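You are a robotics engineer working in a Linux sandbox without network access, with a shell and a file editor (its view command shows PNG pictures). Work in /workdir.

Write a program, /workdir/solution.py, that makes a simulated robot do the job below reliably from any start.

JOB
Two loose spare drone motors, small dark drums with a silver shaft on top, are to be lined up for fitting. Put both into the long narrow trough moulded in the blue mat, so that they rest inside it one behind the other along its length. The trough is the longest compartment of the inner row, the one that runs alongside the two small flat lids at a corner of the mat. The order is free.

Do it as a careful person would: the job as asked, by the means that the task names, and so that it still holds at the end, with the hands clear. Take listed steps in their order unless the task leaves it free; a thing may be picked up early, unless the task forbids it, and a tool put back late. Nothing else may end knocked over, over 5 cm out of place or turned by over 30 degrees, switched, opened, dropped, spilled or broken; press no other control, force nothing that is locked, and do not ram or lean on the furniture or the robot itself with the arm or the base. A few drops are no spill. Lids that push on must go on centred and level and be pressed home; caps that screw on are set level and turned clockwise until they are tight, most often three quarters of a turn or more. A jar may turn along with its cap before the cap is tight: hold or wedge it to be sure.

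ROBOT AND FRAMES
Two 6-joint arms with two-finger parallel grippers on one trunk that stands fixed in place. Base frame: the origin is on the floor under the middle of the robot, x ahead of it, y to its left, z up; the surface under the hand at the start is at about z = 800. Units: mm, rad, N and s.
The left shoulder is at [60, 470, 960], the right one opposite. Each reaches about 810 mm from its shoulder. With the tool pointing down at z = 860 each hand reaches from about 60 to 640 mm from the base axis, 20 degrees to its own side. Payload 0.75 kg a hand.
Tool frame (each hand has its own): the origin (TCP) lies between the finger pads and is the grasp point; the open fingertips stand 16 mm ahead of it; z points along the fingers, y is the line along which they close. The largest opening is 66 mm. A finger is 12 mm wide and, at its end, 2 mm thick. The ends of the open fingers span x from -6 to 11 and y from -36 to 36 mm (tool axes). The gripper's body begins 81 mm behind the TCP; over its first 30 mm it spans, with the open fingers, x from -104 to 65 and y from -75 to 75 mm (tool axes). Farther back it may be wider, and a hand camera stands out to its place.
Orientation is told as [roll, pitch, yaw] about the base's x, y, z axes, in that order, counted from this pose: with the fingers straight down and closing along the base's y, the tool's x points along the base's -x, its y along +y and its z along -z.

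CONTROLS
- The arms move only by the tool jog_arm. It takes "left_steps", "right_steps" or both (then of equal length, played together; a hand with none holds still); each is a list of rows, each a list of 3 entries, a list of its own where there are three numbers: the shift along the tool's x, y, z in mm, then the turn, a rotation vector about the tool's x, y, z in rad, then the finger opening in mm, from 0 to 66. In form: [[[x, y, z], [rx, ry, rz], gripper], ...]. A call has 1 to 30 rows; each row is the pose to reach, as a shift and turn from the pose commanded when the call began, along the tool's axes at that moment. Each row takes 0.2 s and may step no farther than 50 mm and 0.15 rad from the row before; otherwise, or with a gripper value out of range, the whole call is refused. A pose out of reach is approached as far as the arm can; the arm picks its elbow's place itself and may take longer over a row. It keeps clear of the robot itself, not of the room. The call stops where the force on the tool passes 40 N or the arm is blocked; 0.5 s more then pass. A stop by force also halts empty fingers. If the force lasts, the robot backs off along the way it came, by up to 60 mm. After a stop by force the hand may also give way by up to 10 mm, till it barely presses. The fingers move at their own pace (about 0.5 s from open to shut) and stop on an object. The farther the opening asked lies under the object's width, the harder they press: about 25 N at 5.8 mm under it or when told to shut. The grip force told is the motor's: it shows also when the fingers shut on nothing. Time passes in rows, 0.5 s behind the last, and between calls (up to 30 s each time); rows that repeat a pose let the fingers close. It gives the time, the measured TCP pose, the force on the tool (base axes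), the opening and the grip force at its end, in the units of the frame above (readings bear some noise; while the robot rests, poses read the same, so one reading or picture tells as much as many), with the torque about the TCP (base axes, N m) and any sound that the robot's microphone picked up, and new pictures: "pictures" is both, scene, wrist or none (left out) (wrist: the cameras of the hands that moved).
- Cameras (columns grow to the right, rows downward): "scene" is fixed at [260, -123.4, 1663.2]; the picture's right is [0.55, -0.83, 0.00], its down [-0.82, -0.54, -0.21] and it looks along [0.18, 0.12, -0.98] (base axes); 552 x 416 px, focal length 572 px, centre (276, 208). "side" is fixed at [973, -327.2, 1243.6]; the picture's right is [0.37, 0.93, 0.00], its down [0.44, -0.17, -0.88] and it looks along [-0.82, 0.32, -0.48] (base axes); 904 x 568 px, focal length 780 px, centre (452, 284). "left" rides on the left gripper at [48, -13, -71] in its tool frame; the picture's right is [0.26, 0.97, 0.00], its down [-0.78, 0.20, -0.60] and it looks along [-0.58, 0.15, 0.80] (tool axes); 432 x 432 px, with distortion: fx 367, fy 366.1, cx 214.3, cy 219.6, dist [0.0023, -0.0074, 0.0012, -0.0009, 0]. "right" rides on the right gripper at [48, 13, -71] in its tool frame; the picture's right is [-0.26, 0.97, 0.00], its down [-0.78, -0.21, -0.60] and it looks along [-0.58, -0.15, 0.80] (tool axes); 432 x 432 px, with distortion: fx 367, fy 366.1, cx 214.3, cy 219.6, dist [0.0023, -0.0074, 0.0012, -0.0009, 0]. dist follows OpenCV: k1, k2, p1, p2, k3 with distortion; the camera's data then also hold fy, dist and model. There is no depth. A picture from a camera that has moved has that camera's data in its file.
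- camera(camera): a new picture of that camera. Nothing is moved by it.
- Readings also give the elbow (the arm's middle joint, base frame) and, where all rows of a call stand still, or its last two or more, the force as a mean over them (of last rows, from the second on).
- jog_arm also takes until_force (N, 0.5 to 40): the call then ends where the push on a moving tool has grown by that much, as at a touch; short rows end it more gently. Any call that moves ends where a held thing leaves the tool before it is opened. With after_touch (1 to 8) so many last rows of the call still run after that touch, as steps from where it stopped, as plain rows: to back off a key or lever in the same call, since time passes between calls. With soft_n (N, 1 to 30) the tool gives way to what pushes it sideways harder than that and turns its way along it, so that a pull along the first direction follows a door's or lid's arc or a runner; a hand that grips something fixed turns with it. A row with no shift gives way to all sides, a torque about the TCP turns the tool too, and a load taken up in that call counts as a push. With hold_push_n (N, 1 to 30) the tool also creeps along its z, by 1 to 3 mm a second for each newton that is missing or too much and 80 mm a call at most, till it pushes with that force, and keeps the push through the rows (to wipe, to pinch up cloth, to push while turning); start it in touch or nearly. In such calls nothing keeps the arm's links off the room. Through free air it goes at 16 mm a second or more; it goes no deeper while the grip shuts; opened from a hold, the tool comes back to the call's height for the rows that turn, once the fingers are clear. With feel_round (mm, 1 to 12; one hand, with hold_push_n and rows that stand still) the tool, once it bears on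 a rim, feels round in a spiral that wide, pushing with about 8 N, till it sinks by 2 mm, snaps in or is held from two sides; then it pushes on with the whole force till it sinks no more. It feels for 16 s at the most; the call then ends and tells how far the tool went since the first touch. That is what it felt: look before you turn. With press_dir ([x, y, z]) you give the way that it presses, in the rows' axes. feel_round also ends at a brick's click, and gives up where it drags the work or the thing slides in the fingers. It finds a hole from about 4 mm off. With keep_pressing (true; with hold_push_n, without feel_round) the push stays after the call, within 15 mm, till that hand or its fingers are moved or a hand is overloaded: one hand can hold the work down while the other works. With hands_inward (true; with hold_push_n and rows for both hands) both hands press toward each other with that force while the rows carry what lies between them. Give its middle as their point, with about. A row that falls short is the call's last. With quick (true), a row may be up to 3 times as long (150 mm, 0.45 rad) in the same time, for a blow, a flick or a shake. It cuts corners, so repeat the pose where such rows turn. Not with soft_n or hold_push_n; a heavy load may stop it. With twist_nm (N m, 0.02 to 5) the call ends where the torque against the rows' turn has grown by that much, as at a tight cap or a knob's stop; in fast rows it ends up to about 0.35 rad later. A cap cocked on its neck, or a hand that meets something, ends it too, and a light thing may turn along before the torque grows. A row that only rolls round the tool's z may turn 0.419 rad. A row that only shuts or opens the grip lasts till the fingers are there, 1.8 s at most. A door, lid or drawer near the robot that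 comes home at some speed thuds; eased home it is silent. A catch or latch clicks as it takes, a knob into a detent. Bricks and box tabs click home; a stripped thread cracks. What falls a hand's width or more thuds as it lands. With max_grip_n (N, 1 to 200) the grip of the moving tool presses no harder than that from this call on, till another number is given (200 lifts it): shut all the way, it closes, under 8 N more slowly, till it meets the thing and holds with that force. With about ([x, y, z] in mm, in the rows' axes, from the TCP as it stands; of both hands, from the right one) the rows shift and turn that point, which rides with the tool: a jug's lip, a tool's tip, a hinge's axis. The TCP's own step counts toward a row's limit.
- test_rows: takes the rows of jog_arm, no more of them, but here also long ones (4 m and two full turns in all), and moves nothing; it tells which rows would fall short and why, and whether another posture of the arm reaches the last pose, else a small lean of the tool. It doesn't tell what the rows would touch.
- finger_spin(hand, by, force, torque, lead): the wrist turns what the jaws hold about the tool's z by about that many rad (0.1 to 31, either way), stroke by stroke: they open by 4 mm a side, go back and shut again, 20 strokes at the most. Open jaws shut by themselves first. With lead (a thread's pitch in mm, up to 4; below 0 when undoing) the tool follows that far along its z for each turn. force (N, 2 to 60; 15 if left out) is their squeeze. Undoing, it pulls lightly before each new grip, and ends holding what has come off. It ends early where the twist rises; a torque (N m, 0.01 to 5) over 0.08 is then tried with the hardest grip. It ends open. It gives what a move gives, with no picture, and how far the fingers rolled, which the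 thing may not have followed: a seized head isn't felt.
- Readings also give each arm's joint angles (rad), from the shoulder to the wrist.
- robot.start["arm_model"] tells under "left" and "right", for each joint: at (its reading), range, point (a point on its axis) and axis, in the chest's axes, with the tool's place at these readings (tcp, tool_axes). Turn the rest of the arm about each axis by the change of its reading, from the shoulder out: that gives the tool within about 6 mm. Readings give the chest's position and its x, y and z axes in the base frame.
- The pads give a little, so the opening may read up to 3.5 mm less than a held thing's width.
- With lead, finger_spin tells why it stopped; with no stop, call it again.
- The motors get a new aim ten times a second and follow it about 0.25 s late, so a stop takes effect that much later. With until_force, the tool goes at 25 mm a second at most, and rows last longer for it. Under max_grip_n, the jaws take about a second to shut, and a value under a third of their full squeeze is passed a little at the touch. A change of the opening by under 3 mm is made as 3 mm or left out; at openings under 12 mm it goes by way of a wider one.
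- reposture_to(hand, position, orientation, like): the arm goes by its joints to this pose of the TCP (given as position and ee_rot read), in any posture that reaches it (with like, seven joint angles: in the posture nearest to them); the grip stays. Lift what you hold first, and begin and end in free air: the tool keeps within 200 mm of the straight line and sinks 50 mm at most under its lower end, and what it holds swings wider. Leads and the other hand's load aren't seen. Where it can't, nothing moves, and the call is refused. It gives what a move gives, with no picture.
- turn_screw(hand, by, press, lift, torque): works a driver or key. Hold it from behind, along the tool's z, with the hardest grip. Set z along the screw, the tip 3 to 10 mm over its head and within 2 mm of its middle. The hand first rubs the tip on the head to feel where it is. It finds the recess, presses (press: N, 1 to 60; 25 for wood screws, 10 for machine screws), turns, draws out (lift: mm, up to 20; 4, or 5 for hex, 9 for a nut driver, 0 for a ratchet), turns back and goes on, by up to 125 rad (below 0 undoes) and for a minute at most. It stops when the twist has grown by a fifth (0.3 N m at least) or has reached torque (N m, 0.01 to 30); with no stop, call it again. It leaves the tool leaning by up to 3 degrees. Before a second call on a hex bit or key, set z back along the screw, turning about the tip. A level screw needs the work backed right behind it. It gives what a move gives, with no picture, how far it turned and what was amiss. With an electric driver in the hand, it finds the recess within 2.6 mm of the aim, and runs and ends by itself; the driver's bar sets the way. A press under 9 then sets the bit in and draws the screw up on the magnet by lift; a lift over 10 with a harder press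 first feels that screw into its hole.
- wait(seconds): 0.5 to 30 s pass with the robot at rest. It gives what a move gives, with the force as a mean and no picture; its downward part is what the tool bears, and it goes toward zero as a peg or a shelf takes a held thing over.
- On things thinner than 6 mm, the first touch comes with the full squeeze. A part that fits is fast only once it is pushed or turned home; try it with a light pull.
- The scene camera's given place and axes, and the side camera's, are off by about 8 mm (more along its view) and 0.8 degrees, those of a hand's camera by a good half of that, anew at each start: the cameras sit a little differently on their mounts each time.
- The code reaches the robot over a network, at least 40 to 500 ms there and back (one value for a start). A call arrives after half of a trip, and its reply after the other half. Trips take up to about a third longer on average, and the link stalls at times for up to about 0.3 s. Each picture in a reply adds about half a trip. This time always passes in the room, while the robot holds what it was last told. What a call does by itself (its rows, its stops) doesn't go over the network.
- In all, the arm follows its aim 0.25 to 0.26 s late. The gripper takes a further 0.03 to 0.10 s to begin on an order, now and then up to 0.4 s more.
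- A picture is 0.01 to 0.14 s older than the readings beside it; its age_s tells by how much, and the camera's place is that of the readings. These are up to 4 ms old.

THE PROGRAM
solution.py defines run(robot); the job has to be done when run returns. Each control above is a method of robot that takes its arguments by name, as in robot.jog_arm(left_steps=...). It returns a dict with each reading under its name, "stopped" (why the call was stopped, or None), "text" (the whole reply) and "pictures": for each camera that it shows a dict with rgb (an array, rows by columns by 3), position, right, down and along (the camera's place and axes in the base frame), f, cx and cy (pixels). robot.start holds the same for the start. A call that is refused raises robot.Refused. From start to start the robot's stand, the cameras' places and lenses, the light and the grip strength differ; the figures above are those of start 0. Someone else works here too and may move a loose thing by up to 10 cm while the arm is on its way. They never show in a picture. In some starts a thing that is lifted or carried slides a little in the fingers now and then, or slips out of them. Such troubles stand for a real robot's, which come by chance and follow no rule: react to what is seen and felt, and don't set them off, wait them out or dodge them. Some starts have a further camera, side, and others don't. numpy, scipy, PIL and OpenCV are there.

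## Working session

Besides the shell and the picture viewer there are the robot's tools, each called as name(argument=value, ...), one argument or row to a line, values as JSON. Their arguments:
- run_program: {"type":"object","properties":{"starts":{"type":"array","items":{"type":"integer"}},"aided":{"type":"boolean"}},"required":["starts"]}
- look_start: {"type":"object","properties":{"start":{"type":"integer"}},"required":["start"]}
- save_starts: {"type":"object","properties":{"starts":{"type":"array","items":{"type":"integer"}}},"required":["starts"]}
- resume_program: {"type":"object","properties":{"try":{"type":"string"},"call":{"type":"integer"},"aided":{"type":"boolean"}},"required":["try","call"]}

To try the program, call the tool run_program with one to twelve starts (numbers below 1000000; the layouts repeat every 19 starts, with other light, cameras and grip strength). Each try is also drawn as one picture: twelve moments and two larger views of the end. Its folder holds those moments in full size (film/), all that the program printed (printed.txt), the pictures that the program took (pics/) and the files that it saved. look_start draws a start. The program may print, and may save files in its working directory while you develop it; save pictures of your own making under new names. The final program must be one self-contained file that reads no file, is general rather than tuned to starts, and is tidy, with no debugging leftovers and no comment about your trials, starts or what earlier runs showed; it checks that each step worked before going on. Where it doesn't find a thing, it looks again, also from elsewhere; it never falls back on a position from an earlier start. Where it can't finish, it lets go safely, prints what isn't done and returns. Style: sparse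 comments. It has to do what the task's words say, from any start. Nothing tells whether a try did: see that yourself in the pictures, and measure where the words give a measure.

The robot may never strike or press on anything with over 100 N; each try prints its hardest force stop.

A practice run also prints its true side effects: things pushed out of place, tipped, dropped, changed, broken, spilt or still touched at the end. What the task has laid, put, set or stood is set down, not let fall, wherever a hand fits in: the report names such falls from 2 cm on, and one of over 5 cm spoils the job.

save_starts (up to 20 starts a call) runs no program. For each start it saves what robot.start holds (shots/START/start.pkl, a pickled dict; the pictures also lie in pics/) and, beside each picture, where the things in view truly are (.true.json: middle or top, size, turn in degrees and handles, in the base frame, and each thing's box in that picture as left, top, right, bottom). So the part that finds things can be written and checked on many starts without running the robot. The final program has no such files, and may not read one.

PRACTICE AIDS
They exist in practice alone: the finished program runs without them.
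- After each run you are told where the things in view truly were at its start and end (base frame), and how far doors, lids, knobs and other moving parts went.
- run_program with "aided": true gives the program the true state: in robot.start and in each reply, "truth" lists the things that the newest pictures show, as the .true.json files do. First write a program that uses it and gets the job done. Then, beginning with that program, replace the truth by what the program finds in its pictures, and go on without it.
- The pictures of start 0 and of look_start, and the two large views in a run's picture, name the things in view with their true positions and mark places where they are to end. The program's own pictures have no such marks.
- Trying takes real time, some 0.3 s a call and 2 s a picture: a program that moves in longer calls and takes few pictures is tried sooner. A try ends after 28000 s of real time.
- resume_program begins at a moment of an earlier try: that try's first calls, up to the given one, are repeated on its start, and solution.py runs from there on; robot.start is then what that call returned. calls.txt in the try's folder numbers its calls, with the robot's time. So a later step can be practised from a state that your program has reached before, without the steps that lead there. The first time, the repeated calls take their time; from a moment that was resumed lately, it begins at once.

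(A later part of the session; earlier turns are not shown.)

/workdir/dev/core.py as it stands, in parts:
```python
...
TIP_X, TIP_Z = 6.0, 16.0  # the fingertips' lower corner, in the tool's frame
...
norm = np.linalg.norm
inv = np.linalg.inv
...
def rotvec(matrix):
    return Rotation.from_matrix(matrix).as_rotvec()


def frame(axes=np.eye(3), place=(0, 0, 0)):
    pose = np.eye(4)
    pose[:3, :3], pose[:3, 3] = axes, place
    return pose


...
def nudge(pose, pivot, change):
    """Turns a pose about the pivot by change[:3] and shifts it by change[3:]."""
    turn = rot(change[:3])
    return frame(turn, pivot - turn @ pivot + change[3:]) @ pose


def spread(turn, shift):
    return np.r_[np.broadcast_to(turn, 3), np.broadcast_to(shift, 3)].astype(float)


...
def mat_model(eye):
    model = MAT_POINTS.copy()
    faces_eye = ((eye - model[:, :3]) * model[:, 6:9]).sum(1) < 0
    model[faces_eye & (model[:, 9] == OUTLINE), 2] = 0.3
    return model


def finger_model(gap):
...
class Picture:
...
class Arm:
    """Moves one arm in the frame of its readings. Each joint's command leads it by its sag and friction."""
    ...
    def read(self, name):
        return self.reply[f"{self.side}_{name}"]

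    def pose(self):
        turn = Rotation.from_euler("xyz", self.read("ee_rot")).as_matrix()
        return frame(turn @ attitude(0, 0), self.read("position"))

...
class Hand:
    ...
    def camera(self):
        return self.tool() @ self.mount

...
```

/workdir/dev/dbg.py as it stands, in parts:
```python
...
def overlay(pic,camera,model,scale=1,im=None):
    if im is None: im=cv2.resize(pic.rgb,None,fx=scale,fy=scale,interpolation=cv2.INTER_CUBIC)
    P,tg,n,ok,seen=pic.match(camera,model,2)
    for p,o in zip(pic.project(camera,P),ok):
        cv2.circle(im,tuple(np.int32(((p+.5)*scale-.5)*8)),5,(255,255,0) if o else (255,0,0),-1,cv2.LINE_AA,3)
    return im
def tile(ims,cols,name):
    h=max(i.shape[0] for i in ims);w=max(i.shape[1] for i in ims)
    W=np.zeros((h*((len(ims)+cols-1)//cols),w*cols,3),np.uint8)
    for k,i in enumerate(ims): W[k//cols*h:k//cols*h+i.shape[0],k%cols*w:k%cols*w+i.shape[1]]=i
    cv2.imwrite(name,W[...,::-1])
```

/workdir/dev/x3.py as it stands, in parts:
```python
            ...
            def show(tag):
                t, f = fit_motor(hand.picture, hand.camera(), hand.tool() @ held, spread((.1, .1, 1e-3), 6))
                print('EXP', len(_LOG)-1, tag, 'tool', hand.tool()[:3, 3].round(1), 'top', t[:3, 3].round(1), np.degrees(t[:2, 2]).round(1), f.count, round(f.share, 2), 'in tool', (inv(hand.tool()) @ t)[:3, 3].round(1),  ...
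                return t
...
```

```bash
cd /workdir; cat dev/p3_task.py; cat dev/t23.py; cat dev/p9_debug.py; cat dev/dbg.py
```

```text
OPEN, SQUEEZE, RELEASE = 46.0, 20.0, 38.0
CARRY_HEIGHT, PRESS = 15.0, 3.7
WALLS = cKDTree(MAT_POINTS[MAT_POINTS[:, 2] > FLOOR + 2.5, :2])
# shift across the trough, place along it and cost: the lids' tabs narrow it at two places
BERTHS = ((0, 73, 0), (-2, 96, 25), (0, 121, 3), (0, 132, 0), (0, 145, 3), (-2, 170, 25), (0, 194, 0))
VIEWS = ((-50, 85, 150), (-45, 125, 135), (-70, 50, 150), (-60, 160, 120), (-30, 20, 130), (-130, 120, 170))

Motor = namedtuple("Motor", "foot seated")
Plan = namedtuple("Plan", "hand foot berth opening lean heading berth_heading")


def grasp_pose(foot, heading, lean):
    """The fingertips down on the floor at both sides of a motor's base: the bell alone slips from them."""
    axes, x = attitude(heading, lean), 2 + DRUM_H / 2 * np.sin(lean)
    return frame(axes, foot - axes @ (x, 0, TIP_Z + (TIP_X - x) * np.tan(lean)))


def grip_depth(held):
    """How far the fingertips reach past the bell of a motor whose top has this pose in the tool's frame."""
    return -apply(inv(held), (TIP_X, 0, TIP_Z))[2] - BELL_H


def tilt_of(top):
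    return norm(top[:2, 2])


def foot_of(top):
    """The middle of a motor's base, at the height of its lowest point."""
    return apply(top, (0, 0, -DRUM_H)) - (0, 0, BASE_R * tilt_of(top))


def in_trough(foot, slack):
    inset = BASE_R - slack
    return bool(np.all(foot[:2] > TROUGH_LOW + inset) and np.all(foot[:2] < TROUGH_HIGH - inset))


def near(place, other, distance=20):
    return norm((place - other)[:2]) < distance


def wall_room(tool, opening):
    """The least room between the mat's walls and the fingertips as they close."""
    tips = [(x, side * y, TIP_Z) for x in np.linspace(-TIP_X, TIP_X + 2, 5) for side in (-1, 1)
            for y in np.linspace(DRUM_R, opening / 2 + 2, 4)]
    return WALLS.query(apply(tool, tips)[:, :2])[0].min()


def clearance(tools, opening, others, loaded=False):
    """The least room between the hand, at any of these poses, and the other motors."""
    balls = [(x, side * y, TIP_Z - depth, 1) for depth in range(0, 50, 7) for side in (-1, 1)
             for x in (-5 - 0.2 * depth, 0, 7 + 0.2 * depth) for y in (opening / 2, opening / 2 + 1 + 0.4 * depth)]
    balls += [(48, y, -71, 16) for y in (-13, 13)] + [(55, y, -81, 10) for y in range(-65, 66, 13)]
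    balls = np.array(balls + [(2, 0, TIP_Z - 4, DRUM_R + 2)] * loaded)
    points = np.array([apply(tool, balls[:, :3]) for tool in tools])
    room = np.inf
    for foot in others:
        out = norm(points[..., :2] - foot[:2], axis=-1)
        for radius, height in ((DRUM_R, DRUM_H), (3, SHAFT_H)):
            gap = np.hypot(np.maximum(out - radius, 0), np.maximum(points[..., 2] - FLOOR - height, 0))
            room = min(room, (gap - balls[:, 3]).min())
    return room


def approach_room(tool, opening, others):
    return clearance([backed(tool, distance) for distance in (0, 12, 25, 40)], opening, others)


def find_route(hand, start, end, others):
    """A way from one grasp pose to another: low and round the other motor if it can be, else over it."""
    along = (end - start)[:2, 3]
    aside = np.array([-along[1], along[0], 0]) / max(norm(along), 1)
    for height in (CARRY_HEIGHT, SHAFT_H + 9):
        first, last = shifted(start, (0, 0, height)), shifted(end, (0, 0, height))
        room = min(7, clearance([first, last], 2 * DRUM_R, others, loaded=True) - 0.5)
        for detour in (0, 25, -25, 50, -50, 75, -75):
            for part in (0.5, 0.25, 0.75)[:3 if detour else 1]:
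                via = shifted(blend(first, last, part), detour * aside)
                if detour and (hand.stretch(via) > 0.96 or via[0, 3] > TROUGH_X + 5):
                    continue
                way = [blend(a, b, t) for a, b in ((first, via), (via, last)) for t in np.linspace(0, 1, 10)]
                if clearance(way, 2 * DRUM_R, others, loaded=True) > room:
                    return [first] + [via] * bool(detour) + [last]
    return [first, last]


def stance(hand, foot, wanted, lean, opening, others):
    """The cost and heading of the best way to stand the fingers round this place, or None."""
    best = None
    for turn in np.radians([0, 12, -12, 24, -24, 36, -36, 50, -50, 65, -65, 80, -80, 95, -95]):
        if best and best[0] <= 12 * abs(turn):
            break
        heading = wanted + turn
        tool = grasp_pose(foot, heading, lean)
        stretch = hand.stretch(tool)
        if abs(heading - hand.bearing(foot)) < 1.6 and stretch < 0.965 and approach_room(tool, opening, others) > 4:
            cost = 12 * abs(turn) + 12 * max(0, 2.5 - wall_room(tool, opening)) + (35 * max(0, stretch - 0.9)) ** 4
            cost += 15 * sum(near(foot, place, 6) and abs(heading - way) < 0.1 for place, way in hand.tried)
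            best = min(best or (cost, heading), (cost, heading))
    return best


def plans(hand, foot, berth, others):
    """Ways for this hand to take a motor to a berth, each with its cost."""
    square = np.pi * np.round(hand.bearing(berth) / np.pi)
    wanted = square + np.clip(hand.bearing(berth) - square, -0.21, 0.21)
    for lean in np.radians(np.arange(16, 39, 3)):
        down = stance(hand, berth, wanted, lean, RELEASE, others)
        if down is None or abs(down[1] - square) > 0.45:
            continue
        for opening in (OPEN, RELEASE):
            up = stance(hand, foot, down[1], lean, opening, others)
            if up:
                cost = np.degrees(lean) + 650 * max(0, lean - 0.38) ** 2 + 0.6 * (OPEN - opening)
                yield cost + down[0] + up[0], Plan(hand, foot, berth, opening, lean, up[1], down[1])


def route_cost(plan, others):
    route = find_route(plan.hand, grasp_pose(plan.foot, plan.heading, plan.lean),
                       grasp_pose(plan.berth, plan.berth_heading, plan.lean), others)
    return 0.04 * norm(np.diff([tool[:3, 3] for tool in route], axis=0), axis=1).sum() + 0.5 * route[0][2, 3]


class Job:
    def __init__(self, robot):
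        self.robot = robot
        self.hands = [Hand(robot, side) for side in ("left", "right")]
        self.active = None
        self.held = None  # the gripped motor's top in the tool's frame
        self.motors = []  # the last one seen comes first

    def seated(self):
        return sum(motor.seated for motor in self.motors)

    def others(self, foot):
        return [motor.foot for motor in self.motors if not near(motor.foot, foot)]

    def forget(self, foot):
        self.motors = [motor for motor in self.motors if not near(motor.foot, foot)]

    def note(self, hand, top):
        foot = foot_of(top)
        self.forget(foot)
        self.motors = [Motor(foot, hand.fixed and in_trough(foot, 1.5) and tilt_of(top) < 0.09)] + self.motors[:1]
        return self.motors[0]

    def look_round(self, hand):
        for top in hand.motors_in_view():
            self.note(hand, top)

    def clear_hands(self):
        self.active = None
        for hand in sorted(self.hands, key=lambda hand: hand.arm.pose()[2, 3]):
            hand.arm.park()

    def survey(self, name):
        """Finds the mat and the motors with a fixed camera."""
        picture = Picture(self.robot.camera(camera=name)["pictures"][name])
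        found = find_mat(picture)
        if found is None:
            return []
        mat, camera = found
        for hand in self.hands:
            if hand.mat is None or not near(hand.mat[:3, 3], mat[:3, 3], 45):
                hand.mat, hand.error = mat, (np.eye(3), np.zeros(3))
        return spot_motors(picture, camera)[:2]

    def search(self):
        """Looks for both motors with the arms out of the way, and if need be from the hands."""
        self.clear_hands()
        seated = [motor for motor in self.motors if motor.seated]
        feet = self.survey("scene")
        if len(feet) == 2:
            self.motors = [Motor(foot, any(near(foot, motor.foot, 7) for motor in seated)) for foot in feet]
            return
        if self.hands[0].mat is None and "side" in self.robot.start["pictures"]:
            self.survey("side")
        if self.hands[0].mat is None:
            raise Trouble("the mat isn't to be seen")
        self.motors = []
        for hand in self.hands:
            for _ in self.tour(hand):
                self.look_round(hand)
                if len(self.motors) == 2:
                    return
        if len(self.motors) == self.seated():
            raise Trouble("a motor is missing")

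    def tour(self, hand):
        """Takes a hand over the mat; halts wherever it has made out its own fingers and the mat."""
        self.clear_hands()
        hand.arm.opening = OPEN
        for view in np.array(VIEWS, float):
            tool = frame(attitude(0.4 * hand.bearing(view), 0.25), view)
            if hand.stretch(tool) < 0.96:
                hand.anchor = None
                hand.go(tool, pace=30, learn=False)
                if hand.fixed:
                    self.active = hand
                    yield view

    def take_up(self, hand):
        if next(self.tour(hand), None) is None:
            hand.blind += 1
            raise Trouble(f"the {hand.arm.side} hand can't make out the mat")
        for other in self.hands:
            if other.anchor is None:
                other.error = np.eye(3), hand.error[1]

    def plan(self):
        options = []
        for foot in (motor.foot for motor in self.motors if not motor.seated):
            others = self.others(foot)
            for across, along, tight in BERTHS:
                berth = np.array([TROUGH_X + across, along, FLOOR])
                for hand in self.hands * (not any(near(berth, other, 46) for other in others)):
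                    for cost, plan in sorted(plans(hand, foot, berth, others), key=lambda option: option[0])[:1]:
                        cost += tight + route_cost(plan, others) + 10 * (hand is not self.active) + 50 * hand.blind
                        options.append((cost, plan))
        if not options:
            self.motors = []
            raise Trouble("no hand can get at the motor")
        return min(options, key=lambda option: option[0])[1]

    def track(self, hand, foot):
        """The pose of the top of the motor that was at this place."""
        top = hand.find(foot)
        if top is None:
            self.forget(foot)
            raise Trouble("the motor isn't where it was")
        return top

    def pick(self, plan):
        """Grips the motor, unless a close look shows that it rests in the trough already."""
        hand, foot = plan.hand, plan.foot
        hand.arm.opening = plan.opening
        heights, presses = [90, 42, 10], [-PRESS, -PRESS, -2 * PRESS]
        while heights:
            height = heights.pop(0)
            goal = grasp_pose(foot, plan.heading, plan.lean)
            if approach_room(goal, plan.opening, self.others(foot)) < 1:
                raise Trouble("the other motor is in the way")
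            if height < 0:
                hand.tried.append((foot, plan.heading))
            hand.go(backed(goal, height) if height > 0 else shifted(goal, (0, 0, height)),
                    pace=25 if height > 40 else 8, learn=height > 0)
            top = self.track(hand, foot)
            self.note(hand, top)
            self.look_round(hand)
            foot, seated = self.note(hand, top)
            if seated and height < 90:
                return self.withdraw(hand)
            held = inv(hand.tool()) @ top
            miss = apply(inv(hand.tool()), grasp_pose(foot, plan.heading, plan.lean)[:3, 3])
            print("pick", height, foot.round(1), np.degrees(top[:2, 2]).round(1), miss.round(1), grip_depth(held).round(1))
            astride = abs(miss[0]) < 4 and abs(miss[1]) < 5
            if height < 0 and astride and grip_depth(held) > 1.8:
                self.held = held
                self.forget(foot)
                hand.arm.grip(SQUEEZE, look=True)
                hand.look()
                return self.check_load(hand)
            if presses and not heights:
                heights = [10] * (not astride) + [presses.pop(0)]
        raise Trouble("the fingers won't settle round the motor")

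    def see_load(self, hand):
        """The pose of the gripped motor's top, which may have slid, or None."""
        if hand.gripping():
            for drop, sigma in ((0, spread((0.05, 0.05, 1e-3), 2)), (6, spread((0.2, 0.2, 1e-3), 6))):
                top = hand.measure(shifted(hand.tool() @ self.held, (0, 0, -drop)), sigma)
                if top is not None:
                    self.held = inv(hand.tool()) @ top
                    print("held", self.held[:3, 3].round(1), foot_of(top).round(1), np.degrees(top[:2, 2]).round(1), grip_depth(self.held).round(1))
                    return top
        return None

    def check_load(self, hand, least_depth=-0.5):
        """The foot of the motor, which has to be in the fingers still."""
        top = self.see_load(hand)
        if top is None or grip_depth(self.held) < least_depth:
            raise Trouble("the motor has slipped")
        return foot_of(top)

    def carry(self, plan, foot):
        hand, start = plan.hand, plan.hand.tool()
        end = grasp_pose(np.r_[plan.berth[:2], foot[2]], plan.berth_heading, plan.lean)
        route = find_route(hand, start, end, self.others(foot))
        rest = route[0][2, 3] - start[2, 3]
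        for _ in range(3):
            before = hand.arm.pose()[2, 3]
            hand.go(shifted(hand.tool(), (0, 0, rest)), pace=6)
            rest -= hand.arm.pose()[2, 3] - before
            self.check_load(hand)
            if rest < 3.5:
                break
        level = hand.tool()[2, 3] + rest - route[0][2, 3]
        hand.go(*[shifted(tool, (0, 0, level)) for tool in route[1:]], pace=12)

    def set_down(self, plan):
        hand, axes = plan.hand, attitude(plan.berth_heading, plan.lean)
        height = CARRY_HEIGHT
        for _ in range(8):
            foot = self.check_load(hand, -BELL_H)
            miss = foot - plan.berth
            print("place", height, miss.round(1))
            if height < 0 and in_trough(foot, -0.5) and miss[2] < 3 - 0.6 * (height + PRESS):
                break
            centred = hand.fixed and abs(miss[0]) < 2.5 and abs(miss[1]) < 4
            height = min(height, 0) - PRESS if centred and miss[2] < 11.5 else 8.5
            place = plan.berth + (0, 0, height) - foot_of(frame(axes) @ self.held)
            hand.go(frame(axes, place), pace=5, learn=height > 0)
        else:
            hand.tried.append((plan.berth, plan.berth_heading))
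            raise Trouble("the motor won't go into the trough")
        hand.arm.grip(RELEASE)
        self.held = None
        self.withdraw(hand)
        top = self.track(hand, foot)
        print("set down at", foot_of(top).round(1), np.degrees(top[:2, 2]).round(1))
        if not self.note(hand, top).seated:
            raise Trouble("the motor doesn't rest in the trough")

    def withdraw(self, hand):
        rise = max(0, 75 - hand.tool()[2, 3])
        hand.go(backed(hand.tool(), 0.35 * rise), backed(hand.tool(), 1.1 * rise), pace=10)

    def recover(self):
        """Puts down what the working hand holds, draws it back and looks what lies there."""
        hand = self.active
        if hand is None:
            return
        if self.held is not None:
            hand.arm.send([hand.arm.aim], look=True)
            hand.look()
            if hand.gripping():
                ground = CARRY_HEIGHT if self.see_load(hand) is None else FLOOR
                height = foot_of(hand.tool() @ self.held)[2] - ground
                if height > 2:
                    hand.go(shifted(hand.tool(), (0, 0, -height - 1)), pace=5, look=False, learn=False)
                hand.arm.grip(RELEASE)
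        self.held = None
        hand.arm.opening = max(hand.arm.opening, RELEASE)
        self.withdraw(hand)
        self.look_round(hand)

    def step(self):
        """Does the next thing that needs doing; tells whether the job is seen to be done."""
        if len(self.motors) < 2 or self.seated() == 2:
            self.search()
            print("loose", self.motors)
            if self.seated() == 2:
                self.clear_hands()
                return True
        plan = self.plan()
        if plan.hand is not self.active:
            self.take_up(plan.hand)
            return False
        print("plan", plan.hand.arm.side, plan.foot.round(), plan.berth, np.degrees(plan[4:]).round(), plan.opening)
        foot = self.pick(plan)
        if foot is not None:
            self.carry(plan, foot)
            self.set_down(plan)
        return False


def run(robot):
    job = Job(robot)

    def persist(action):
        for _ in range(3):
            try:
                return action()
            except (Trouble, robot.Refused) as trouble:
                print(f"Trouble: {trouble}.")

    for _ in range(24):
        try:
            if job.step():
                print("Both motors rest in the trough.")
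                return
        except (Trouble, robot.Refused) as trouble:
            print(f"Trouble: {trouble}.")
            persist(job.recover)
    persist(job.clear_hands)
    print(f"Not done: {job.seated()} of the 2 motors are known to rest in the trough.")
import sys; sys.path.insert(0,'dev')
from core import *; from dbg import *
class R: pass
LOG,LOOKS=pickle.load(open('runs/012_start23/log.pkl','rb'))
r=R(); r.start=LOG[0][2]; arm=Arm(r,'right'); ims=[]
mat=find_mat(Picture(LOG[3][2]['pictures']['scene']))[0]; print(mat)
for c in range(4,10):
    arm.reply=LOG[c][2]; pic=Picture(arm.reply['pictures']['right'])
    guess=inv(arm.pose())@pic.told; m=finger_model(arm.read('finger_gap'))
    fit=pic.fit(guess,m,(0,0,TIP_Z),spread(0.007,7))
    print(c,'fingers',fit.count,round(fit.share,2),(fit.points[:,1]>0).sum(),(fit.points[:,1]<0).sum(),(fit.camera-guess)[:3,3])
    im=overlay(pic,fit.camera,m)
    tool=inv(mat)@arm.pose(); g=tool@fit.camera
    f2=pic.fit(g,mat_model(g[:3,3]),tool[:3,3],spread(0.05,11)); print('   mat',f2.count,round(f2.share,2))
    ims.append(overlay(pic,f2.camera,mat_model(g[:3,3]),im=im))
tile(ims,3,'/tmp/show.png')


import pickle as _pickle
_LOG = []
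class _Rec:
    def __init__(s, robot):
        s.r = robot; s.start = robot.start; s.Refused = robot.Refused; _LOG.append(('start', None, robot.start))
    def __getattr__(s, name):
        def f(**kw):
            out = getattr(s.r, name)(**kw); _LOG.append((name, kw, out)); return out
        return f
_LOOKS = []
_move = Arm.move
def _m(s, goals, pace, look=False, learn=True):
    p0 = s.pose()[:3, 3]
    _move(s, goals, pace, look, learn)
    print(f'   #{len(_LOG)-1} t{s.reply["time_s"]} {s.side} by', (goals[-1][:3, 3]-p0).round(1), 'miss', (s.pose()[:3, 3]-goals[-1][:3, 3]).round(1), 'F', s.read('ft_force'), 'gap', s.read('finger_gap'), s.read('grip_force'))
Arm.move = _m
_look = Hand.look
def _l(s):
    _look(s); ok = s.fixed
    print('      look', ok, 'offset', s.error[1].round(1), 'twist', np.degrees(rotvec(s.error[0])).round(1), 'tool', s.tool()[:3, 3].round(1), 'sag', (s.arm.sag*1000).round().astype(int).tolist())
    if s.mount is not None: _LOOKS.append(dict(call=len(_LOG)-1, side=s.arm.side, camera=s.camera(), mount=s.mount, mat=s.mat, ok=ok, anchor=s.anchor, error=s.error, tops=[]))
Hand.look = _l
_meas = Hand.measure
def _me(s, guess, sigma):
    out = _meas(s, guess, sigma)
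    _LOOKS[-1]['tops'].append((guess, sigma, out))
    return out
Hand.measure = _me
_run = run
def run(robot):
    import sys, io; out = sys.stdout; sys.stdout = buf = io.StringIO()
    np.set_printoptions(suppress=True, linewidth=200)
    try:
        _run(_Rec(robot))
    finally:
        sys.stdout = out; open('trace.txt', 'w').write(buf.getvalue())
        print('\n'.join(l[:70] for l in buf.getvalue().split('\n') if l.startswith(('Trouble', 'Both', 'Not', 'EXP'))))
        _pickle.dump((_LOG, _LOOKS), open('log.pkl', 'wb'))
import pickle,glob,json,time,sys
import numpy as np, cv2
np.set_printoptions(precision=1,suppress=True,linewidth=200)
def truth(s):
    T=[]
    for f in glob.glob(f'shots/{s}/pics/*.true.json'): T+=json.load(open(f))['things']
    return T
def overlay(pic,camera,model,scale=1,im=None):
    if im is None: im=cv2.resize(pic.rgb,None,fx=scale,fy=scale,interpolation=cv2.INTER_CUBIC)
    P,tg,n,ok,seen=pic.match(camera,model,2)
    for p,o in zip(pic.project(camera,P),ok):
        cv2.circle(im,tuple(np.int32(((p+.5)*scale-.5)*8)),5,(255,255,0) if o else (255,0,0),-1,cv2.LINE_AA,3)
    return im
def tile(ims,cols,name):
    h=max(i.shape[0] for i in ims);w=max(i.shape[1] for i in ims)
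    W=np.zeros((h*((len(ims)+cols-1)//cols),w*cols,3),np.uint8)
    for k,i in enumerate(ims): W[k//cols*h:k//cols*h+i.shape[0],k%cols*w:k%cols*w+i.shape[1]]=i
    cv2.imwrite(name,W[...,::-1])
```

```bash
cd /workdir; cat > dev/t24.py <<'E'
import sys; sys.path.insert(0,'dev')
from core import *; from dbg import *
class R: pass
LOG,LOOKS=pickle.load(open('runs/012_start23/log.pkl','rb'))
r=R(); r.start=LOG[0][2]; arm=Arm(r,'right'); ims=[]
for c in [0,4,5,8]:
    arm.reply=LOG[c][2]; pic=Picture(arm.reply['pictures']['right'])
    guess=inv(arm.pose())@pic.told; m=finger_model(arm.read('finger_gap'))
    print('call',c,'gap',arm.read('finger_gap'),'f',pic.f,pic.centre,'guess',guess[:3,3], guess[:3,2].round(2).tolist())
    for s in (7,12,18,(25)):
        fit=pic.fit(guess,m,(0,0,TIP_Z),spread(0.007,s))
        print('  ',s,'fingers',fit.count,round(fit.share,2),(fit.points[:,1]>0).sum(),(fit.points[:,1]<0).sum(),(fit.camera-guess)[:3,3], np.degrees(rotvec(fit.camera[:3,:3]@guess[:3,:3].T)))
    im=overlay(pic,fit.camera,m)
    ims.append(im); ims.append(overlay(pic,guess,m))
tile(ims,4,'/tmp/show.png')
E
python3 dev/t24.py
```

```text
call 0 gap 65.9 f [367.  366.1] [214.3 219.6] guess [ 49.   14.3 -71.4] [-0.58, -0.15, 0.8]
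   7 fingers 37 0.39 5 32 [-10.8   2.3  -2.8] [ 0.  0. -0.]
   12 fingers 37 0.39 5 32 [-10.8   2.3  -2.8] [ 0.  0. -0.]
   18 fingers 37 0.39 5 32 [-10.8   2.3  -2.8] [ 0.  0. -0.]
   25 fingers 37 0.39 5 32 [-10.8   2.3  -2.8] [ 0.  0. -0.]
call 4 gap 45.9 f [367.  366.1] [214.3 219.6] guess [ 48.2  14.3 -71.5] [-0.58, -0.15, 0.8]
   7 fingers 35 0.36 0 35 [-10.1   0.7  -3.1] [ 0.  0. -0.]
   12 fingers 36 0.49 2 34 [-21.1 -10.7  24.1] [-0.1 -0.   0.1]
   18 fingers 2 0.03 0 2 [-0.   0.1  0. ] [-0.  0. -0.]
   25 fingers 33 0.45 1 32 [-22.7 -12.2  27.6] [-0.  -0.   0.1]
call 5 gap 45.9 f [367.  366.1] [214.3 219.6] guess [ 48.2  14.6 -71.5] [-0.58, -0.15, 0.8]
   7 fingers 33 0.38 0 33 [-7.9  0.4 -2.9] [-0. -0.  0.]
   12 fingers 38 0.45 1 37 [-19.2  -9.4  20.4] [-0.1 -0.   0.2]
   18 fingers 31 0.42 0 31 [-7.6  0.6 -3.4] [-0. -0.  0.]
   25 fingers 37 0.44 0 37 [-7.6  0.6 -3.4] [-0. -0.  0.]
call 8 gap 45.9 f [367.  366.1] [214.3 219.6] guess [ 48.4  14.6 -71.3] [-0.58, -0.15, 0.8]
   7 fingers 37 0.63 28 9 [-13.9  -6.4  12.6] [-0.1  0.   0.1]
   12 fingers 31 0.41 0 31 [-8.   0.6 -3.6] [-0. -0.  0.]
   18 fingers 35 0.49 2 33 [-21.5 -11.2  24.4] [-0.1 -0.   0.1]
   25 fingers 35 0.48 2 33 [-21.5 -11.2  24.4] [-0.1 -0.   0.1]
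```

View /tmp/show.png

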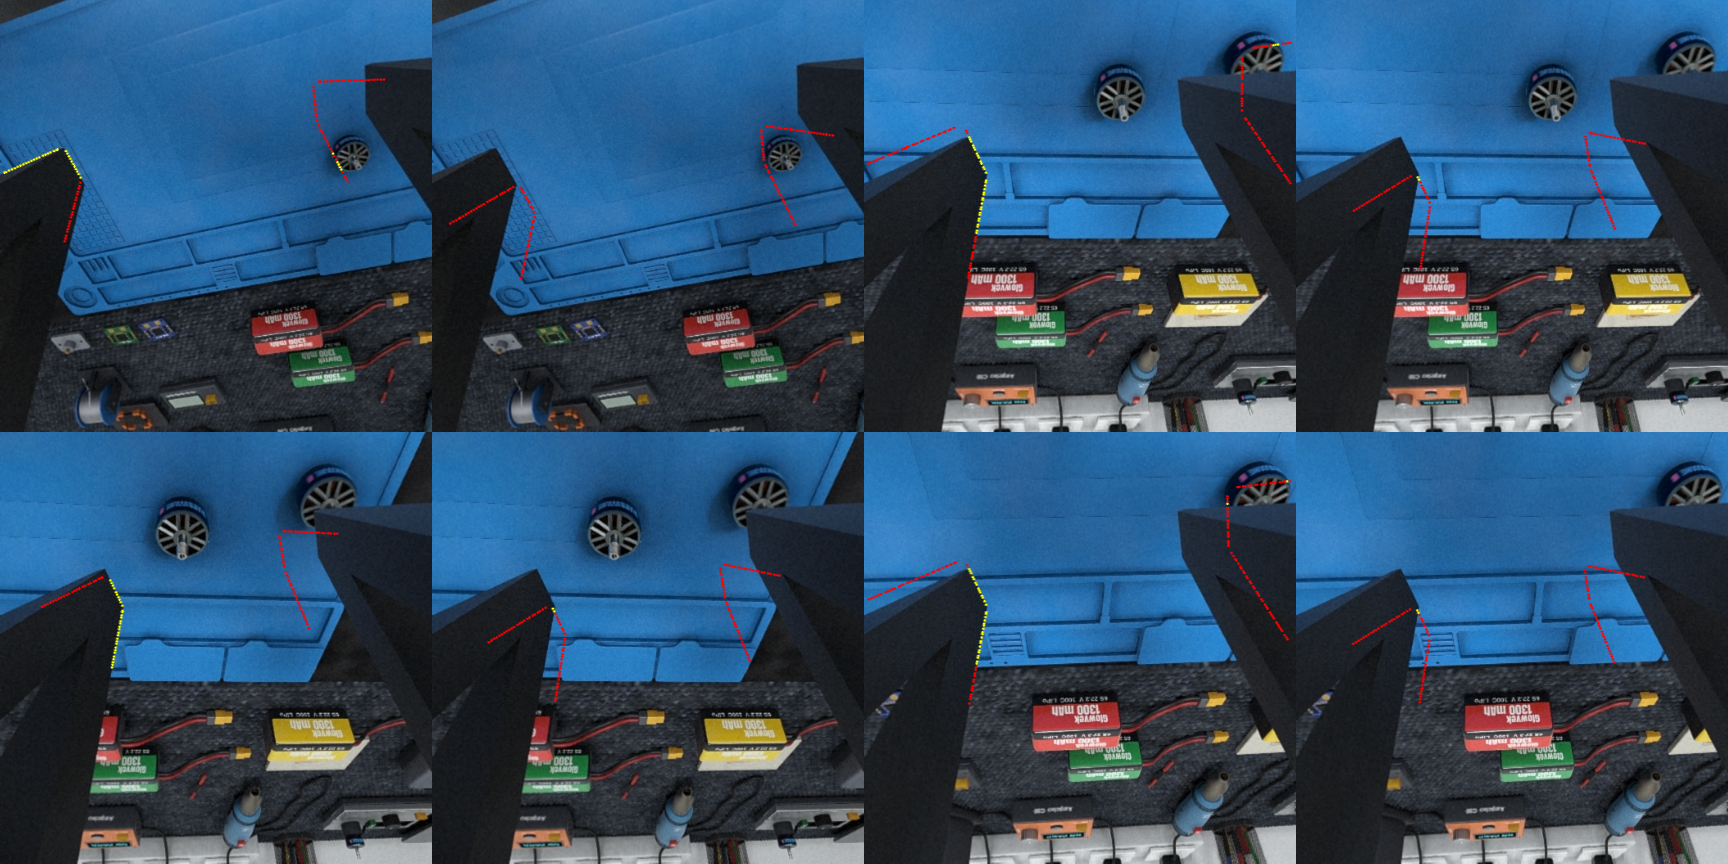

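```bash
cd /workdir; cat > dev/t25.py <<'E'
import sys; sys.path.insert(0,'dev')
from core import *; from dbg import *
from multiprocessing import Pool
class R: pass
def fingers(pic,guess,gap):
    m=finger_model(gap)
    fits=[pic.fit(guess@frame(place=(0,0,d)),m,(0,0,TIP_Z),spread(0.007,6)) for d in (0,10,-10,20,-20)]
    return fits
def job(a):
    name,side,start,reply=a
    r=R(); r.start=start; arm=Arm(r,side); arm.reply=reply
    pic=Picture(reply['pictures'][side]); guess=inv(arm.pose())@pic.told
    t=time.process_time()
    fits=fingers(pic,guess,arm.read('finger_gap'))
    b=max(fits,key=lambda f:f.count*f.share**.5)
    d=inv(guess)@b.camera
    return f"{name} {side} {[f.count for f in fits]} best {b.count} {b.share:.2f} {(b.points[:,1]>0).sum()} {(b.points[:,1]<0).sum()} shift {d[:3,3]} rot {np.degrees(rotvec(d[:3,:3]))} t {time.process_time()-t:.1f}"
A=[]
for f in sorted(glob.glob('runs/01[012]_*/log.pkl')+glob.glob('runs/009_*/log.pkl')):
    LOG,LOOKS=pickle.load(open(f,'rb'))
    for side in ('left','right'):
        n=0
        for nm,kw,rep in LOG[1:]:
            if side in (rep.get('pictures') or {}):
                A.append((f[5:-8],side,{k:v for k,v in LOG[0][2].items() if k!='pictures'},rep)); n+=1
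                if n>=(6 if 'start23' in f else 1): break
cv2.setNumThreads(1)
with Pool(4) as p:
    for l in p.map(job,A): print(l)
E
nproc; OMP_NUM_THREADS=1 python3 dev/t25.py
```

```text
2
009_start0 right [118, 118, 117, 118, 26] best 118 1.00 62 56 shift [-3.8  0.   8.1] rot [ 0.1 -0.1  0.2] t 0.8
009_start1 right [100, 100, 99, 69, 98] best 100 1.00 52 48 shift [4.  1.3 0.3] rot [0.  0.  0.4] t 0.5
009_start2 left [104, 104, 104, 76, 104] best 104 1.00 54 50 shift [-3.1  4.1 -2.9] rot [ 0.  -0.1 -0. ] t 0.5
009_start2 right [97, 97, 97, 6, 97] best 97 1.00 50 47 shift [-2.2  1.  -7.5] rot [ 0.  -0.   0.2] t 0.5
009_start3 right [96, 96, 96, 96, 96] best 96 0.99 46 50 shift [-1.2  4.1  1.4] rot [ 0.1 -0.   0.4] t 0.6
009_start4 right [86, 86, 86, 3, 87] best 87 1.00 47 40 shift [ -0.1  -1.2 -11.4] rot [0.2 0.  0.6] t 0.5
009_start5 left [101, 101, 101, 101, 101] best 101 1.00 49 52 shift [ 1.4  2.5 -3.9] rot [ 0.   0.  -0.2] t 0.5
010_start10 right [101, 101, 101, 100, 101] best 101 1.00 54 47 shift [0.1 3.9 2.1] rot [ 0.1 -0.   0.2] t 0.6
010_start11 left [104, 104, 103, 103, 103] best 104 1.00 50 54 shift [-0.4  1.1  1.9] rot [ 0.   0.1 -0.2] t 0.7
010_start11 right [89, 89, 89, 89, 89] best 89 0.99 45 44 shift [-0.7  3.5 -5.4] rot [ 0.  -0.   0.2] t 0.7
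010_start12 right [90, 90, 90, 90, 90] best 90 1.00 51 39 shift [-3.9 -0.1 -4.9] rot [ 0.1 -0.   0.4] t 0.6
010_start5 left [101, 101, 101, 101, 101] best 101 1.00 49 52 shift [ 1.4  2.5 -3.9] rot [ 0.   0.  -0.2] t 0.5
010_start5 right [104, 104, 104, 104, 104] best 104 1.00 54 50 shift [-0.6 -2.  -1.1] rot [-0.   0.  -0.1] t 0.5
010_start6 right [102, 102, 102, 102, 102] best 102 1.00 52 50 shift [3.5 4.9 1.6] rot [-0.1 -0.   0.2] t 0.7
010_start7 right [101, 101, 101, 48, 100] best 101 1.00 49 52 shift [ 2.5  2.4 -6.4] rot [-0. -0. -0.] t 0.7
010_start8 left [111, 111, 111, 112, 41] best 112 0.99 56 56 shift [1.4 4.9 1.8] rot [-0.   0.1 -0. ] t 0.5
010_start8 right [99, 99, 99, 68, 99] best 99 0.99 49 50 shift [ 4.   2.5 -3.7] rot [-0.1  0.  -0. ] t 0.5
010_start9 right [99, 99, 98, 69, 98] best 99 0.99 49 50 shift [ 1.5  4.8 -5.2] rot [-0.   0.1 -0.1] t 0.5
011_start13 right [100, 100, 100, 68, 27] best 100 1.00 53 47 shift [6.9 1.8 4.9] rot [ 0.2 -0.   0.3] t 0.5
011_start14 left [117, 117, 117, 117, 27] best 117 1.00 58 59 shift [2.5 5.4 6.3] rot [0.2 0.  0.2] t 0.5
011_start14 right [78, 78, 78, 30, 78] best 78 0.97 32 46 shift [-8.5  4.  -0.2] rot [-0.  -0.   0.1] t 0.5
011_start15 right [93, 93, 93, 63, 93] best 93 1.00 50 43 shift [ 2.6  2.1 -1.3] rot [0.1 0.  0.1] t 0.5
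011_start16 left [96, 97, 95, 97, 95] best 97 0.98 51 46 shift [ 3.4 -0.9  0.7] rot [ 0.1  0.1 -0.5] t 0.5
011_start16 right [104, 104, 104, 104, 5] best 104 1.00 56 48 shift [ 2.  -0.7  7.4] rot [0.  0.  0.1] t 0.5
011_start17 right [105, 105, 105, 105, 105] best 105 1.00 56 49 shift [-3.1  0.9 -0.2] rot [-0.  -0.  -0.3] t 0.5
011_start18 left [109, 109, 109, 109, 109] best 109 1.00 54 55 shift [-3.6  0.8  4.1] rot [ 0.1 -0.  -0. ] t 0.5
011_start18 right [91, 91, 91, 90, 30] best 91 0.98 42 49 shift [-1.3  2.5  8.6] rot [ 0.1 -0.1  0.3] t 0.5
012_start10 right [101, 100, 101, 100, 23] best 101 1.00 54 47 shift [0.3 3.9 2.1] rot [ 0.  -0.   0.2] t 0.5
012_start15 right [93, 93, 93, 63, 93] best 93 1.00 50 43 shift [ 2.6  1.8 -1.5] rot [0.1 0.  0.2] t 0.5
012_start16 left [109, 109, 109, 110, 109] best 110 0.99 55 55 shift [ 3.  -0.8  0.9] rot [ 0.1  0.1 -0.5] t 0.5
012_start16 right [103, 102, 103, 103, 28] best 103 1.00 58 45 shift [ 2.  -0.7  7.5] rot [0.1 0.  0.1] t 0.5
012_start19 right [95, 95, 95, 60, 95] best 95 1.00 47 48 shift [-0.   3.7 -7.5] rot [ 0.1  0.  -0.3] t 0.5
012_start20 right [91, 91, 91, 57, 91] best 91 1.00 48 43 shift [-0.8  3.4 -8.4] rot [-0.  -0.   0.2] t 0.5
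012_start21 left [103, 104, 104, 43, 103] best 104 1.00 51 53 shift [-3.1 -0.3  0.6] rot [-0.  0. -0.] t 0.6
012_start21 right [105, 105, 105, 106, 65] best 106 1.00 60 46 shift [-3.2 -3.2  5.7] rot [-0.  -0.  -0.2] t 0.6
012_start22 right [93, 93, 93, 41, 93] best 93 1.00 50 43 shift [ 3.  -1.  -1.8] rot [-0.   0.   0.1] t 0.6
012_start23 left [97, 97, 97, 70, 97] best 97 1.00 49 48 shift [ 1.7  3.2 -8.2] rot [ 0.1  0.  -0.3] t 0.5
012_start23 left [47, 46, 50, 29, 50] best 50 0.93 11 39 shift [  2.5   4.8 -13.9] rot [ 0.1 -0.  -0. ] t 0.5
012_start23 left [58, 57, 57, 37, 57] best 58 0.97 12 46 shift [ 1.5  3.1 -7.7] rot [ 0.1 -0.  -0.1] t 0.5
012_start23 left [87, 87, 89, 29, 87] best 89 1.00 40 49 shift [ 1.3  2.9 -8. ] rot [ 0.1 -0.  -0.3] t 0.5
012_start23 left [79, 79, 79, 41, 80] best 80 0.99 32 48 shift [ 1.5  3.4 -8.2] rot [ 0.  -0.  -0.3] t 0.6
012_start23 left [57, 58, 57, 53, 57] best 58 0.97 29 29 shift [ 1.5  2.7 -6.7] rot [-0.   0.  -0.2] t 0.6
012_start23 right [35, 115, 43, 115, 31] best 115 0.99 53 62 shift [-1.3  6.4 18.7] rot [ 0.1 -0.2  0.6] t 0.6
012_start23 right [31, 104, 51, 104, 31] best 104 0.96 39 65 shift [-1.4  6.4 18.7] rot [ 0.2 -0.2  0.6] t 0.5
012_start23 right [44, 123, 48, 123, 21] best 123 1.00 59 64 shift [-1.5  6.5 18.7] rot [ 0.1 -0.2  0.6] t 0.6
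012_start23 right [34, 69, 31, 69, 26] best 69 0.91 15 54 shift [-1.4  6.2 18.4] rot [ 0.  -0.1  0.3] t 0.5
012_start23 right [94, 116, 44, 115, 27] best 116 0.99 54 62 shift [-1.5  6.7 18.6] rot [ 0.1 -0.1  0.6] t 0.5
012_start23 right [33, 103, 35, 103, 31] best 103 0.99 35 68 shift [-1.5  6.5 18.6] rot [ 0.1 -0.2  0.6] t 0.5
012_start24 left [111, 111, 111, 111, 111] best 111 1.00 56 55 shift [-4.1  7.8  5.4] rot [-0.1 -0.1  0.5] t 0.5
012_start24 right [108, 108, 108, 108, 0] best 108 1.00 48 60 shift [2.  0.3 8.9] rot [ 0.2 -0.   0.2] t 0.5
012_start25 right [91, 91, 91, 0, 91] best 91 1.00 47 44 shift [ -0.6   3.1 -10.8] rot [ 0.  -0.   0.2] t 0.5
```

```bash
cd /workdir; cat > dev/t26.py <<'E'
import sys; sys.path.insert(0,'dev')
from core import *; from dbg import *
from multiprocessing import Pool
cv2.setNumThreads(1)
A=[]
for f in sorted(glob.glob('runs/01[012]_*/log.pkl')+glob.glob('runs/009_*/log.pkl')):
    LOG,LOOKS=pickle.load(open(f,'rb'))
    seen=set()
    for L in LOOKS:
        if L['side'] not in seen and L['ok']:
            seen.add(L['side'])
            print(f[5:-8],L['side'],'offset',L['error'][1],'twist',np.degrees(rotvec(L['error'][0])))
            A.append((f[5:-8],LOG[L['call']][2]['pictures'][L['side']],L['camera'],L['mount']))
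pickle.dump(A,open('/tmp/first.pkl','wb'))
E
python3 dev/t26.py
```

```text
009_start0 right offset [ 1.4  1.  -2.7] twist [0.8 3.4 2.8]
009_start1 right offset [-11.2   0.3  -1.1] twist [ 1.5 -0.1  2.3]
009_start2 left offset [-7.1 10.7 -3.4] twist [0.7 1.4 0.2]
009_start2 right offset [-9.2  0.  -2.5] twist [-0.1  0.5  0.9]
009_start3 right offset [-15.   15.1   1.4] twist [-2.  -2.2  2.4]
009_start4 right offset [ 2.9  1.5 -1.6] twist [1.2 0.4 0.4]
009_start5 left offset [11.9  8.2 -0.9] twist [ 1.5 -0.  -0.8]
010_start10 right offset [-2.9 11.4  0.5] twist [-0.3 -0.4 -2.4]
010_start11 left offset [-11.6   6.6  -3.3] twist [-3.1  0.8 -0.9]
010_start11 right offset [-21.5   3.8   2.7] twist [-2.5 -1.2 -2.3]
010_start12 right offset [-2.8  0.2 -0.6] twist [ 1.9 -0.7 -4.5]
010_start5 left offset [11.8  8.  -0.8] twist [ 1.5  0.  -0.9]
010_start5 right offset [11.3  2.5  0.3] twist [-2.3  2.6  3.1]
010_start6 right offset [-7.7  9.2  0. ] twist [ 0.2 -0.7 -1.3]
010_start7 right offset [-0.4 -4.  -0.5] twist [-3.8  1.3  2.5]
010_start8 left offset [-15.2   5.1  -1.2] twist [ 0.3  1.8 -0.1]
010_start8 right offset [-18.   -8.5  -1.3] twist [-0.1  1.2  2.2]
010_start9 right offset [-10.9  -0.6   0.8] twist [-1.6 -0.2  1.9]
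011_start13 right offset [11.5 -6.  -1.2] twist [ 2.5  1.2 -4.7]
011_start14 left offset [-11.1   8.2   3. ] twist [ 1.8 -1.1 -4. ]
011_start14 right offset [-11.7  17.5   1.1] twist [-0.7 -2.4 -1.2]
011_start15 right offset [ 6.3  4.6 -1.6] twist [ 2.4  0.4 -1.5]
011_start16 right offset [ -4.2 -18.2  -1.5] twist [ 1.8  0.3 -2.7]
011_start16 left offset [-3.4 -2.7 -5.8] twist [-1.6  3.7  0.4]
011_start17 right offset [ 1.9 -2.9  1.5] twist [-3.   0.4  4. ]
011_start18 left offset [-3.8 -3.6  1.6] twist [2.8 0.2 1.3]
011_start18 right offset [-5.1  4.3  2.8] twist [-1.5 -2.1  1.3]
012_start10 right offset [-2.6 11.7  0.5] twist [-0.3 -0.4 -2.3]
012_start15 right offset [ 6.1  4.4 -1.9] twist [ 2.5  0.4 -1.6]
012_start16 left offset [-3.  -1.1 -5.3] twist [-1.3  3.7  0.7]
012_start16 right offset [ -4.1 -18.6  -1.3] twist [ 1.7  0.3 -2.7]
012_start19 right offset [ 17.3 -12.8  -2.1] twist [-0.   3.7  1.6]
012_start20 right offset [ 6.4 -6.6 -1.4] twist [ 1.9 -0.3  2.3]
012_start21 left offset [-3.8 12.8 -4.2] twist [0.3 1.4 0.7]
012_start21 right offset [-6.1  2.4 -2.3] twist [-0.1  0.6  1.5]
012_start22 right offset [-8.2 12.3  1.3] twist [-1.6 -2.6  2.1]
012_start23 left offset [-2.9 -3.7 -2.6] twist [ 0.9 -2.3 -2.8]
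012_start23 right offset [ 0.3 -3.2 -1.5] twist [1.5 0.3 0.6]
012_start24 left offset [-4.4 11.1  0.1] twist [ 1.5  0.2 -1. ]
012_start24 right offset [-4.7  6.2  0.1] twist [-2.6  2.9  3.2]
012_start25 right offset [-9.4 -5.4  0.2] twist [-0.  -0.8 -1.5]
```

```bash
cd /workdir; cat > dev/t27.py <<'E'
import sys; sys.path.insert(0,'dev')
from core import *; from dbg import *
from multiprocessing import Pool
cv2.setNumThreads(1)
A=pickle.load(open('/tmp/first.pkl','rb'))
def job(k):
    name,data,cam,mount=A[k]; pic=Picture(data); rng=np.random.default_rng(k); out=[]
    tool=cam@inv(mount)
    for R,deg in ((20,5),(30,7),(40,7)):
        for _ in range(2):
            a=rng.uniform(0,7); v=rng.standard_normal(3); v*=np.radians(deg)/norm(v)
            t=nudge(tool,tool[:3,3],np.r_[v,R*np.cos(a),R*np.sin(a),rng.normal(0,3)]); g=t@mount
            fit=pic.fit(g,mat_model(g[:3,3]),t[:3,3],spread(0.05,SIG))
            err=norm((fit.camera@inv(mount)-tool)[:3,3]); ok=fit.count>=220 and fit.share>0.8
            out.append((R,ok,err<1.5,fit.count,fit.share,err))
    return out
for SIG in (11,(15,15,6)):
    with Pool(2) as p: res=np.array(sum(p.map(job,range(len(A))),[]),float)
    for R in (20,30,40):
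        r=res[res[:,0]==R]
        print(SIG,R,'good',int((r[:,1]*r[:,2]).sum()),'false',int((r[:,1]*(1-r[:,2])).sum()),'none',int((1-r[:,1]).sum()))
    np.set_printoptions(precision=2); print(res[(res[:,1]==1)&(res[:,2]==0)])
E
time OMP_NUM_THREADS=1 python3 dev/t27.py
```

```text
11 20 good 74 false 8 none 0
11 30 good 68 false 13 none 1
11 40 good 46 false 24 none 12
[[ 30.     1.     0.   476.     0.98   1.96]
 [ 40.     1.     0.   474.     0.98   1.7 ]
 [ 20.     1.     0.   444.     0.99   1.79]
 [ 30.     1.     0.   444.     0.99   2.06]
 [ 40.     1.     0.   311.     0.84  18.07]
 [ 40.     1.     0.   417.     0.9    2.59]
 [ 30.     1.     0.   476.     0.99   2.45]
 [ 40.     1.     0.   477.     0.99   3.98]
 [ 40.     1.     0.   460.     0.99   1.51]
 [ 40.     1.     0.   441.     0.92  18.11]
 [ 40.     1.     0.   426.     0.92   1.64]
 [ 30.     1.     0.   430.     0.88   9.48]
 [ 20.     1.     0.   451.     0.99   1.55]
 [ 20.     1.     0.   449.     0.99   1.63]
 [ 30.     1.     0.   446.     0.99   2.58]
 [ 20.     1.     0.   436.     1.     2.05]
 [ 30.     1.     0.   434.     0.99   2.64]
 [ 40.     1.     0.   435.     1.     1.72]
 [ 20.     1.     0.   444.     0.99   1.56]
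 [ 40.     1.     0.   444.     0.99   2.17]
 [ 30.     1.     0.   449.     0.99   2.53]
 [ 40.     1.     0.   450.     0.99   1.52]
 [ 30.     1.     0.   483.     0.99   1.66]
 [ 40.     1.     0.   432.     0.88  11.61]
 [ 20.     1.     0.   473.     1.     1.78]
 [ 30.     1.     0.   473.     0.97   4.12]
 [ 40.     1.     0.   474.     0.97   2.12]
 [ 30.     1.     0.   474.     0.99   1.86]
 [ 40.     1.     0.   447.     0.93   8.51]
 [ 40.     1.     0.   427.     0.87  11.18]
 [ 40.     1.     0.   484.     0.98   1.7 ]
 [ 40.     1.     0.   440.     0.85  15.71]
 [ 40.     1.     0.   379.     0.81  39.28]
 [ 40.     1.     0.   531.     0.99   1.6 ]
 [ 30.     1.     0.   486.     0.98   2.04]
 [ 40.     1.     0.   482.     0.98   3.16]
 [ 20.     1.     0.   390.     0.9    1.6 ]
 [ 40.     1.     0.   387.     0.89   1.51]
 [ 40.     1.     0.   391.     0.9    1.75]
 [ 20.     1.     0.   434.     1.     2.  ]
 [ 30.     1.     0.   432.     1.     1.58]
 [ 30.     1.     0.   433.     1.     1.99]
 [ 40.     1.     0.   431.     1.     1.75]
 [ 40.     1.     0.   433.     0.99   1.91]
 [ 40.     1.     0.   440.     0.96   2.16]]
(15, 15, 6) 20 good 80 false 2 none 0
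(15, 15, 6) 30 good 70 false 8 none 4
(15, 15, 6) 40 good 61 false 9 none 12
[[ 30.     1.     0.   474.     0.98   1.51]
 [ 20.     1.     0.   443.     0.99   1.51]
 [ 30.     1.     0.   442.     0.99   1.81]
 [ 40.     1.     0.   416.     0.89   2.43]
 [ 40.     1.     0.   474.     0.99   2.  ]
 [ 30.     1.     0.   448.     0.99   1.76]
 [ 30.     1.     0.   437.     1.     2.01]
 [ 40.     1.     0.   434.     1.     1.71]
 [ 40.     1.     0.   442.     0.98   1.73]
 [ 30.     1.     0.   448.     0.99   1.57]
 [ 30.     1.     0.   472.     0.98   2.82]
 [ 30.     1.     0.   473.     0.99   1.61]
 [ 40.     1.     0.   382.     0.81  40.07]
 [ 40.     1.     0.   484.     0.98   2.77]
 [ 40.     1.     0.   385.     0.89   1.5 ]
 [ 20.     1.     0.   432.     0.99   1.64]
 [ 30.     1.     0.   434.     1.     1.7 ]
 [ 40.     1.     0.   430.     1.     1.8 ]
 [ 40.     1.     0.   433.     0.99   2.98]]
real	1m36.992s
user	2m47.456s
sys	0m5.216s
```

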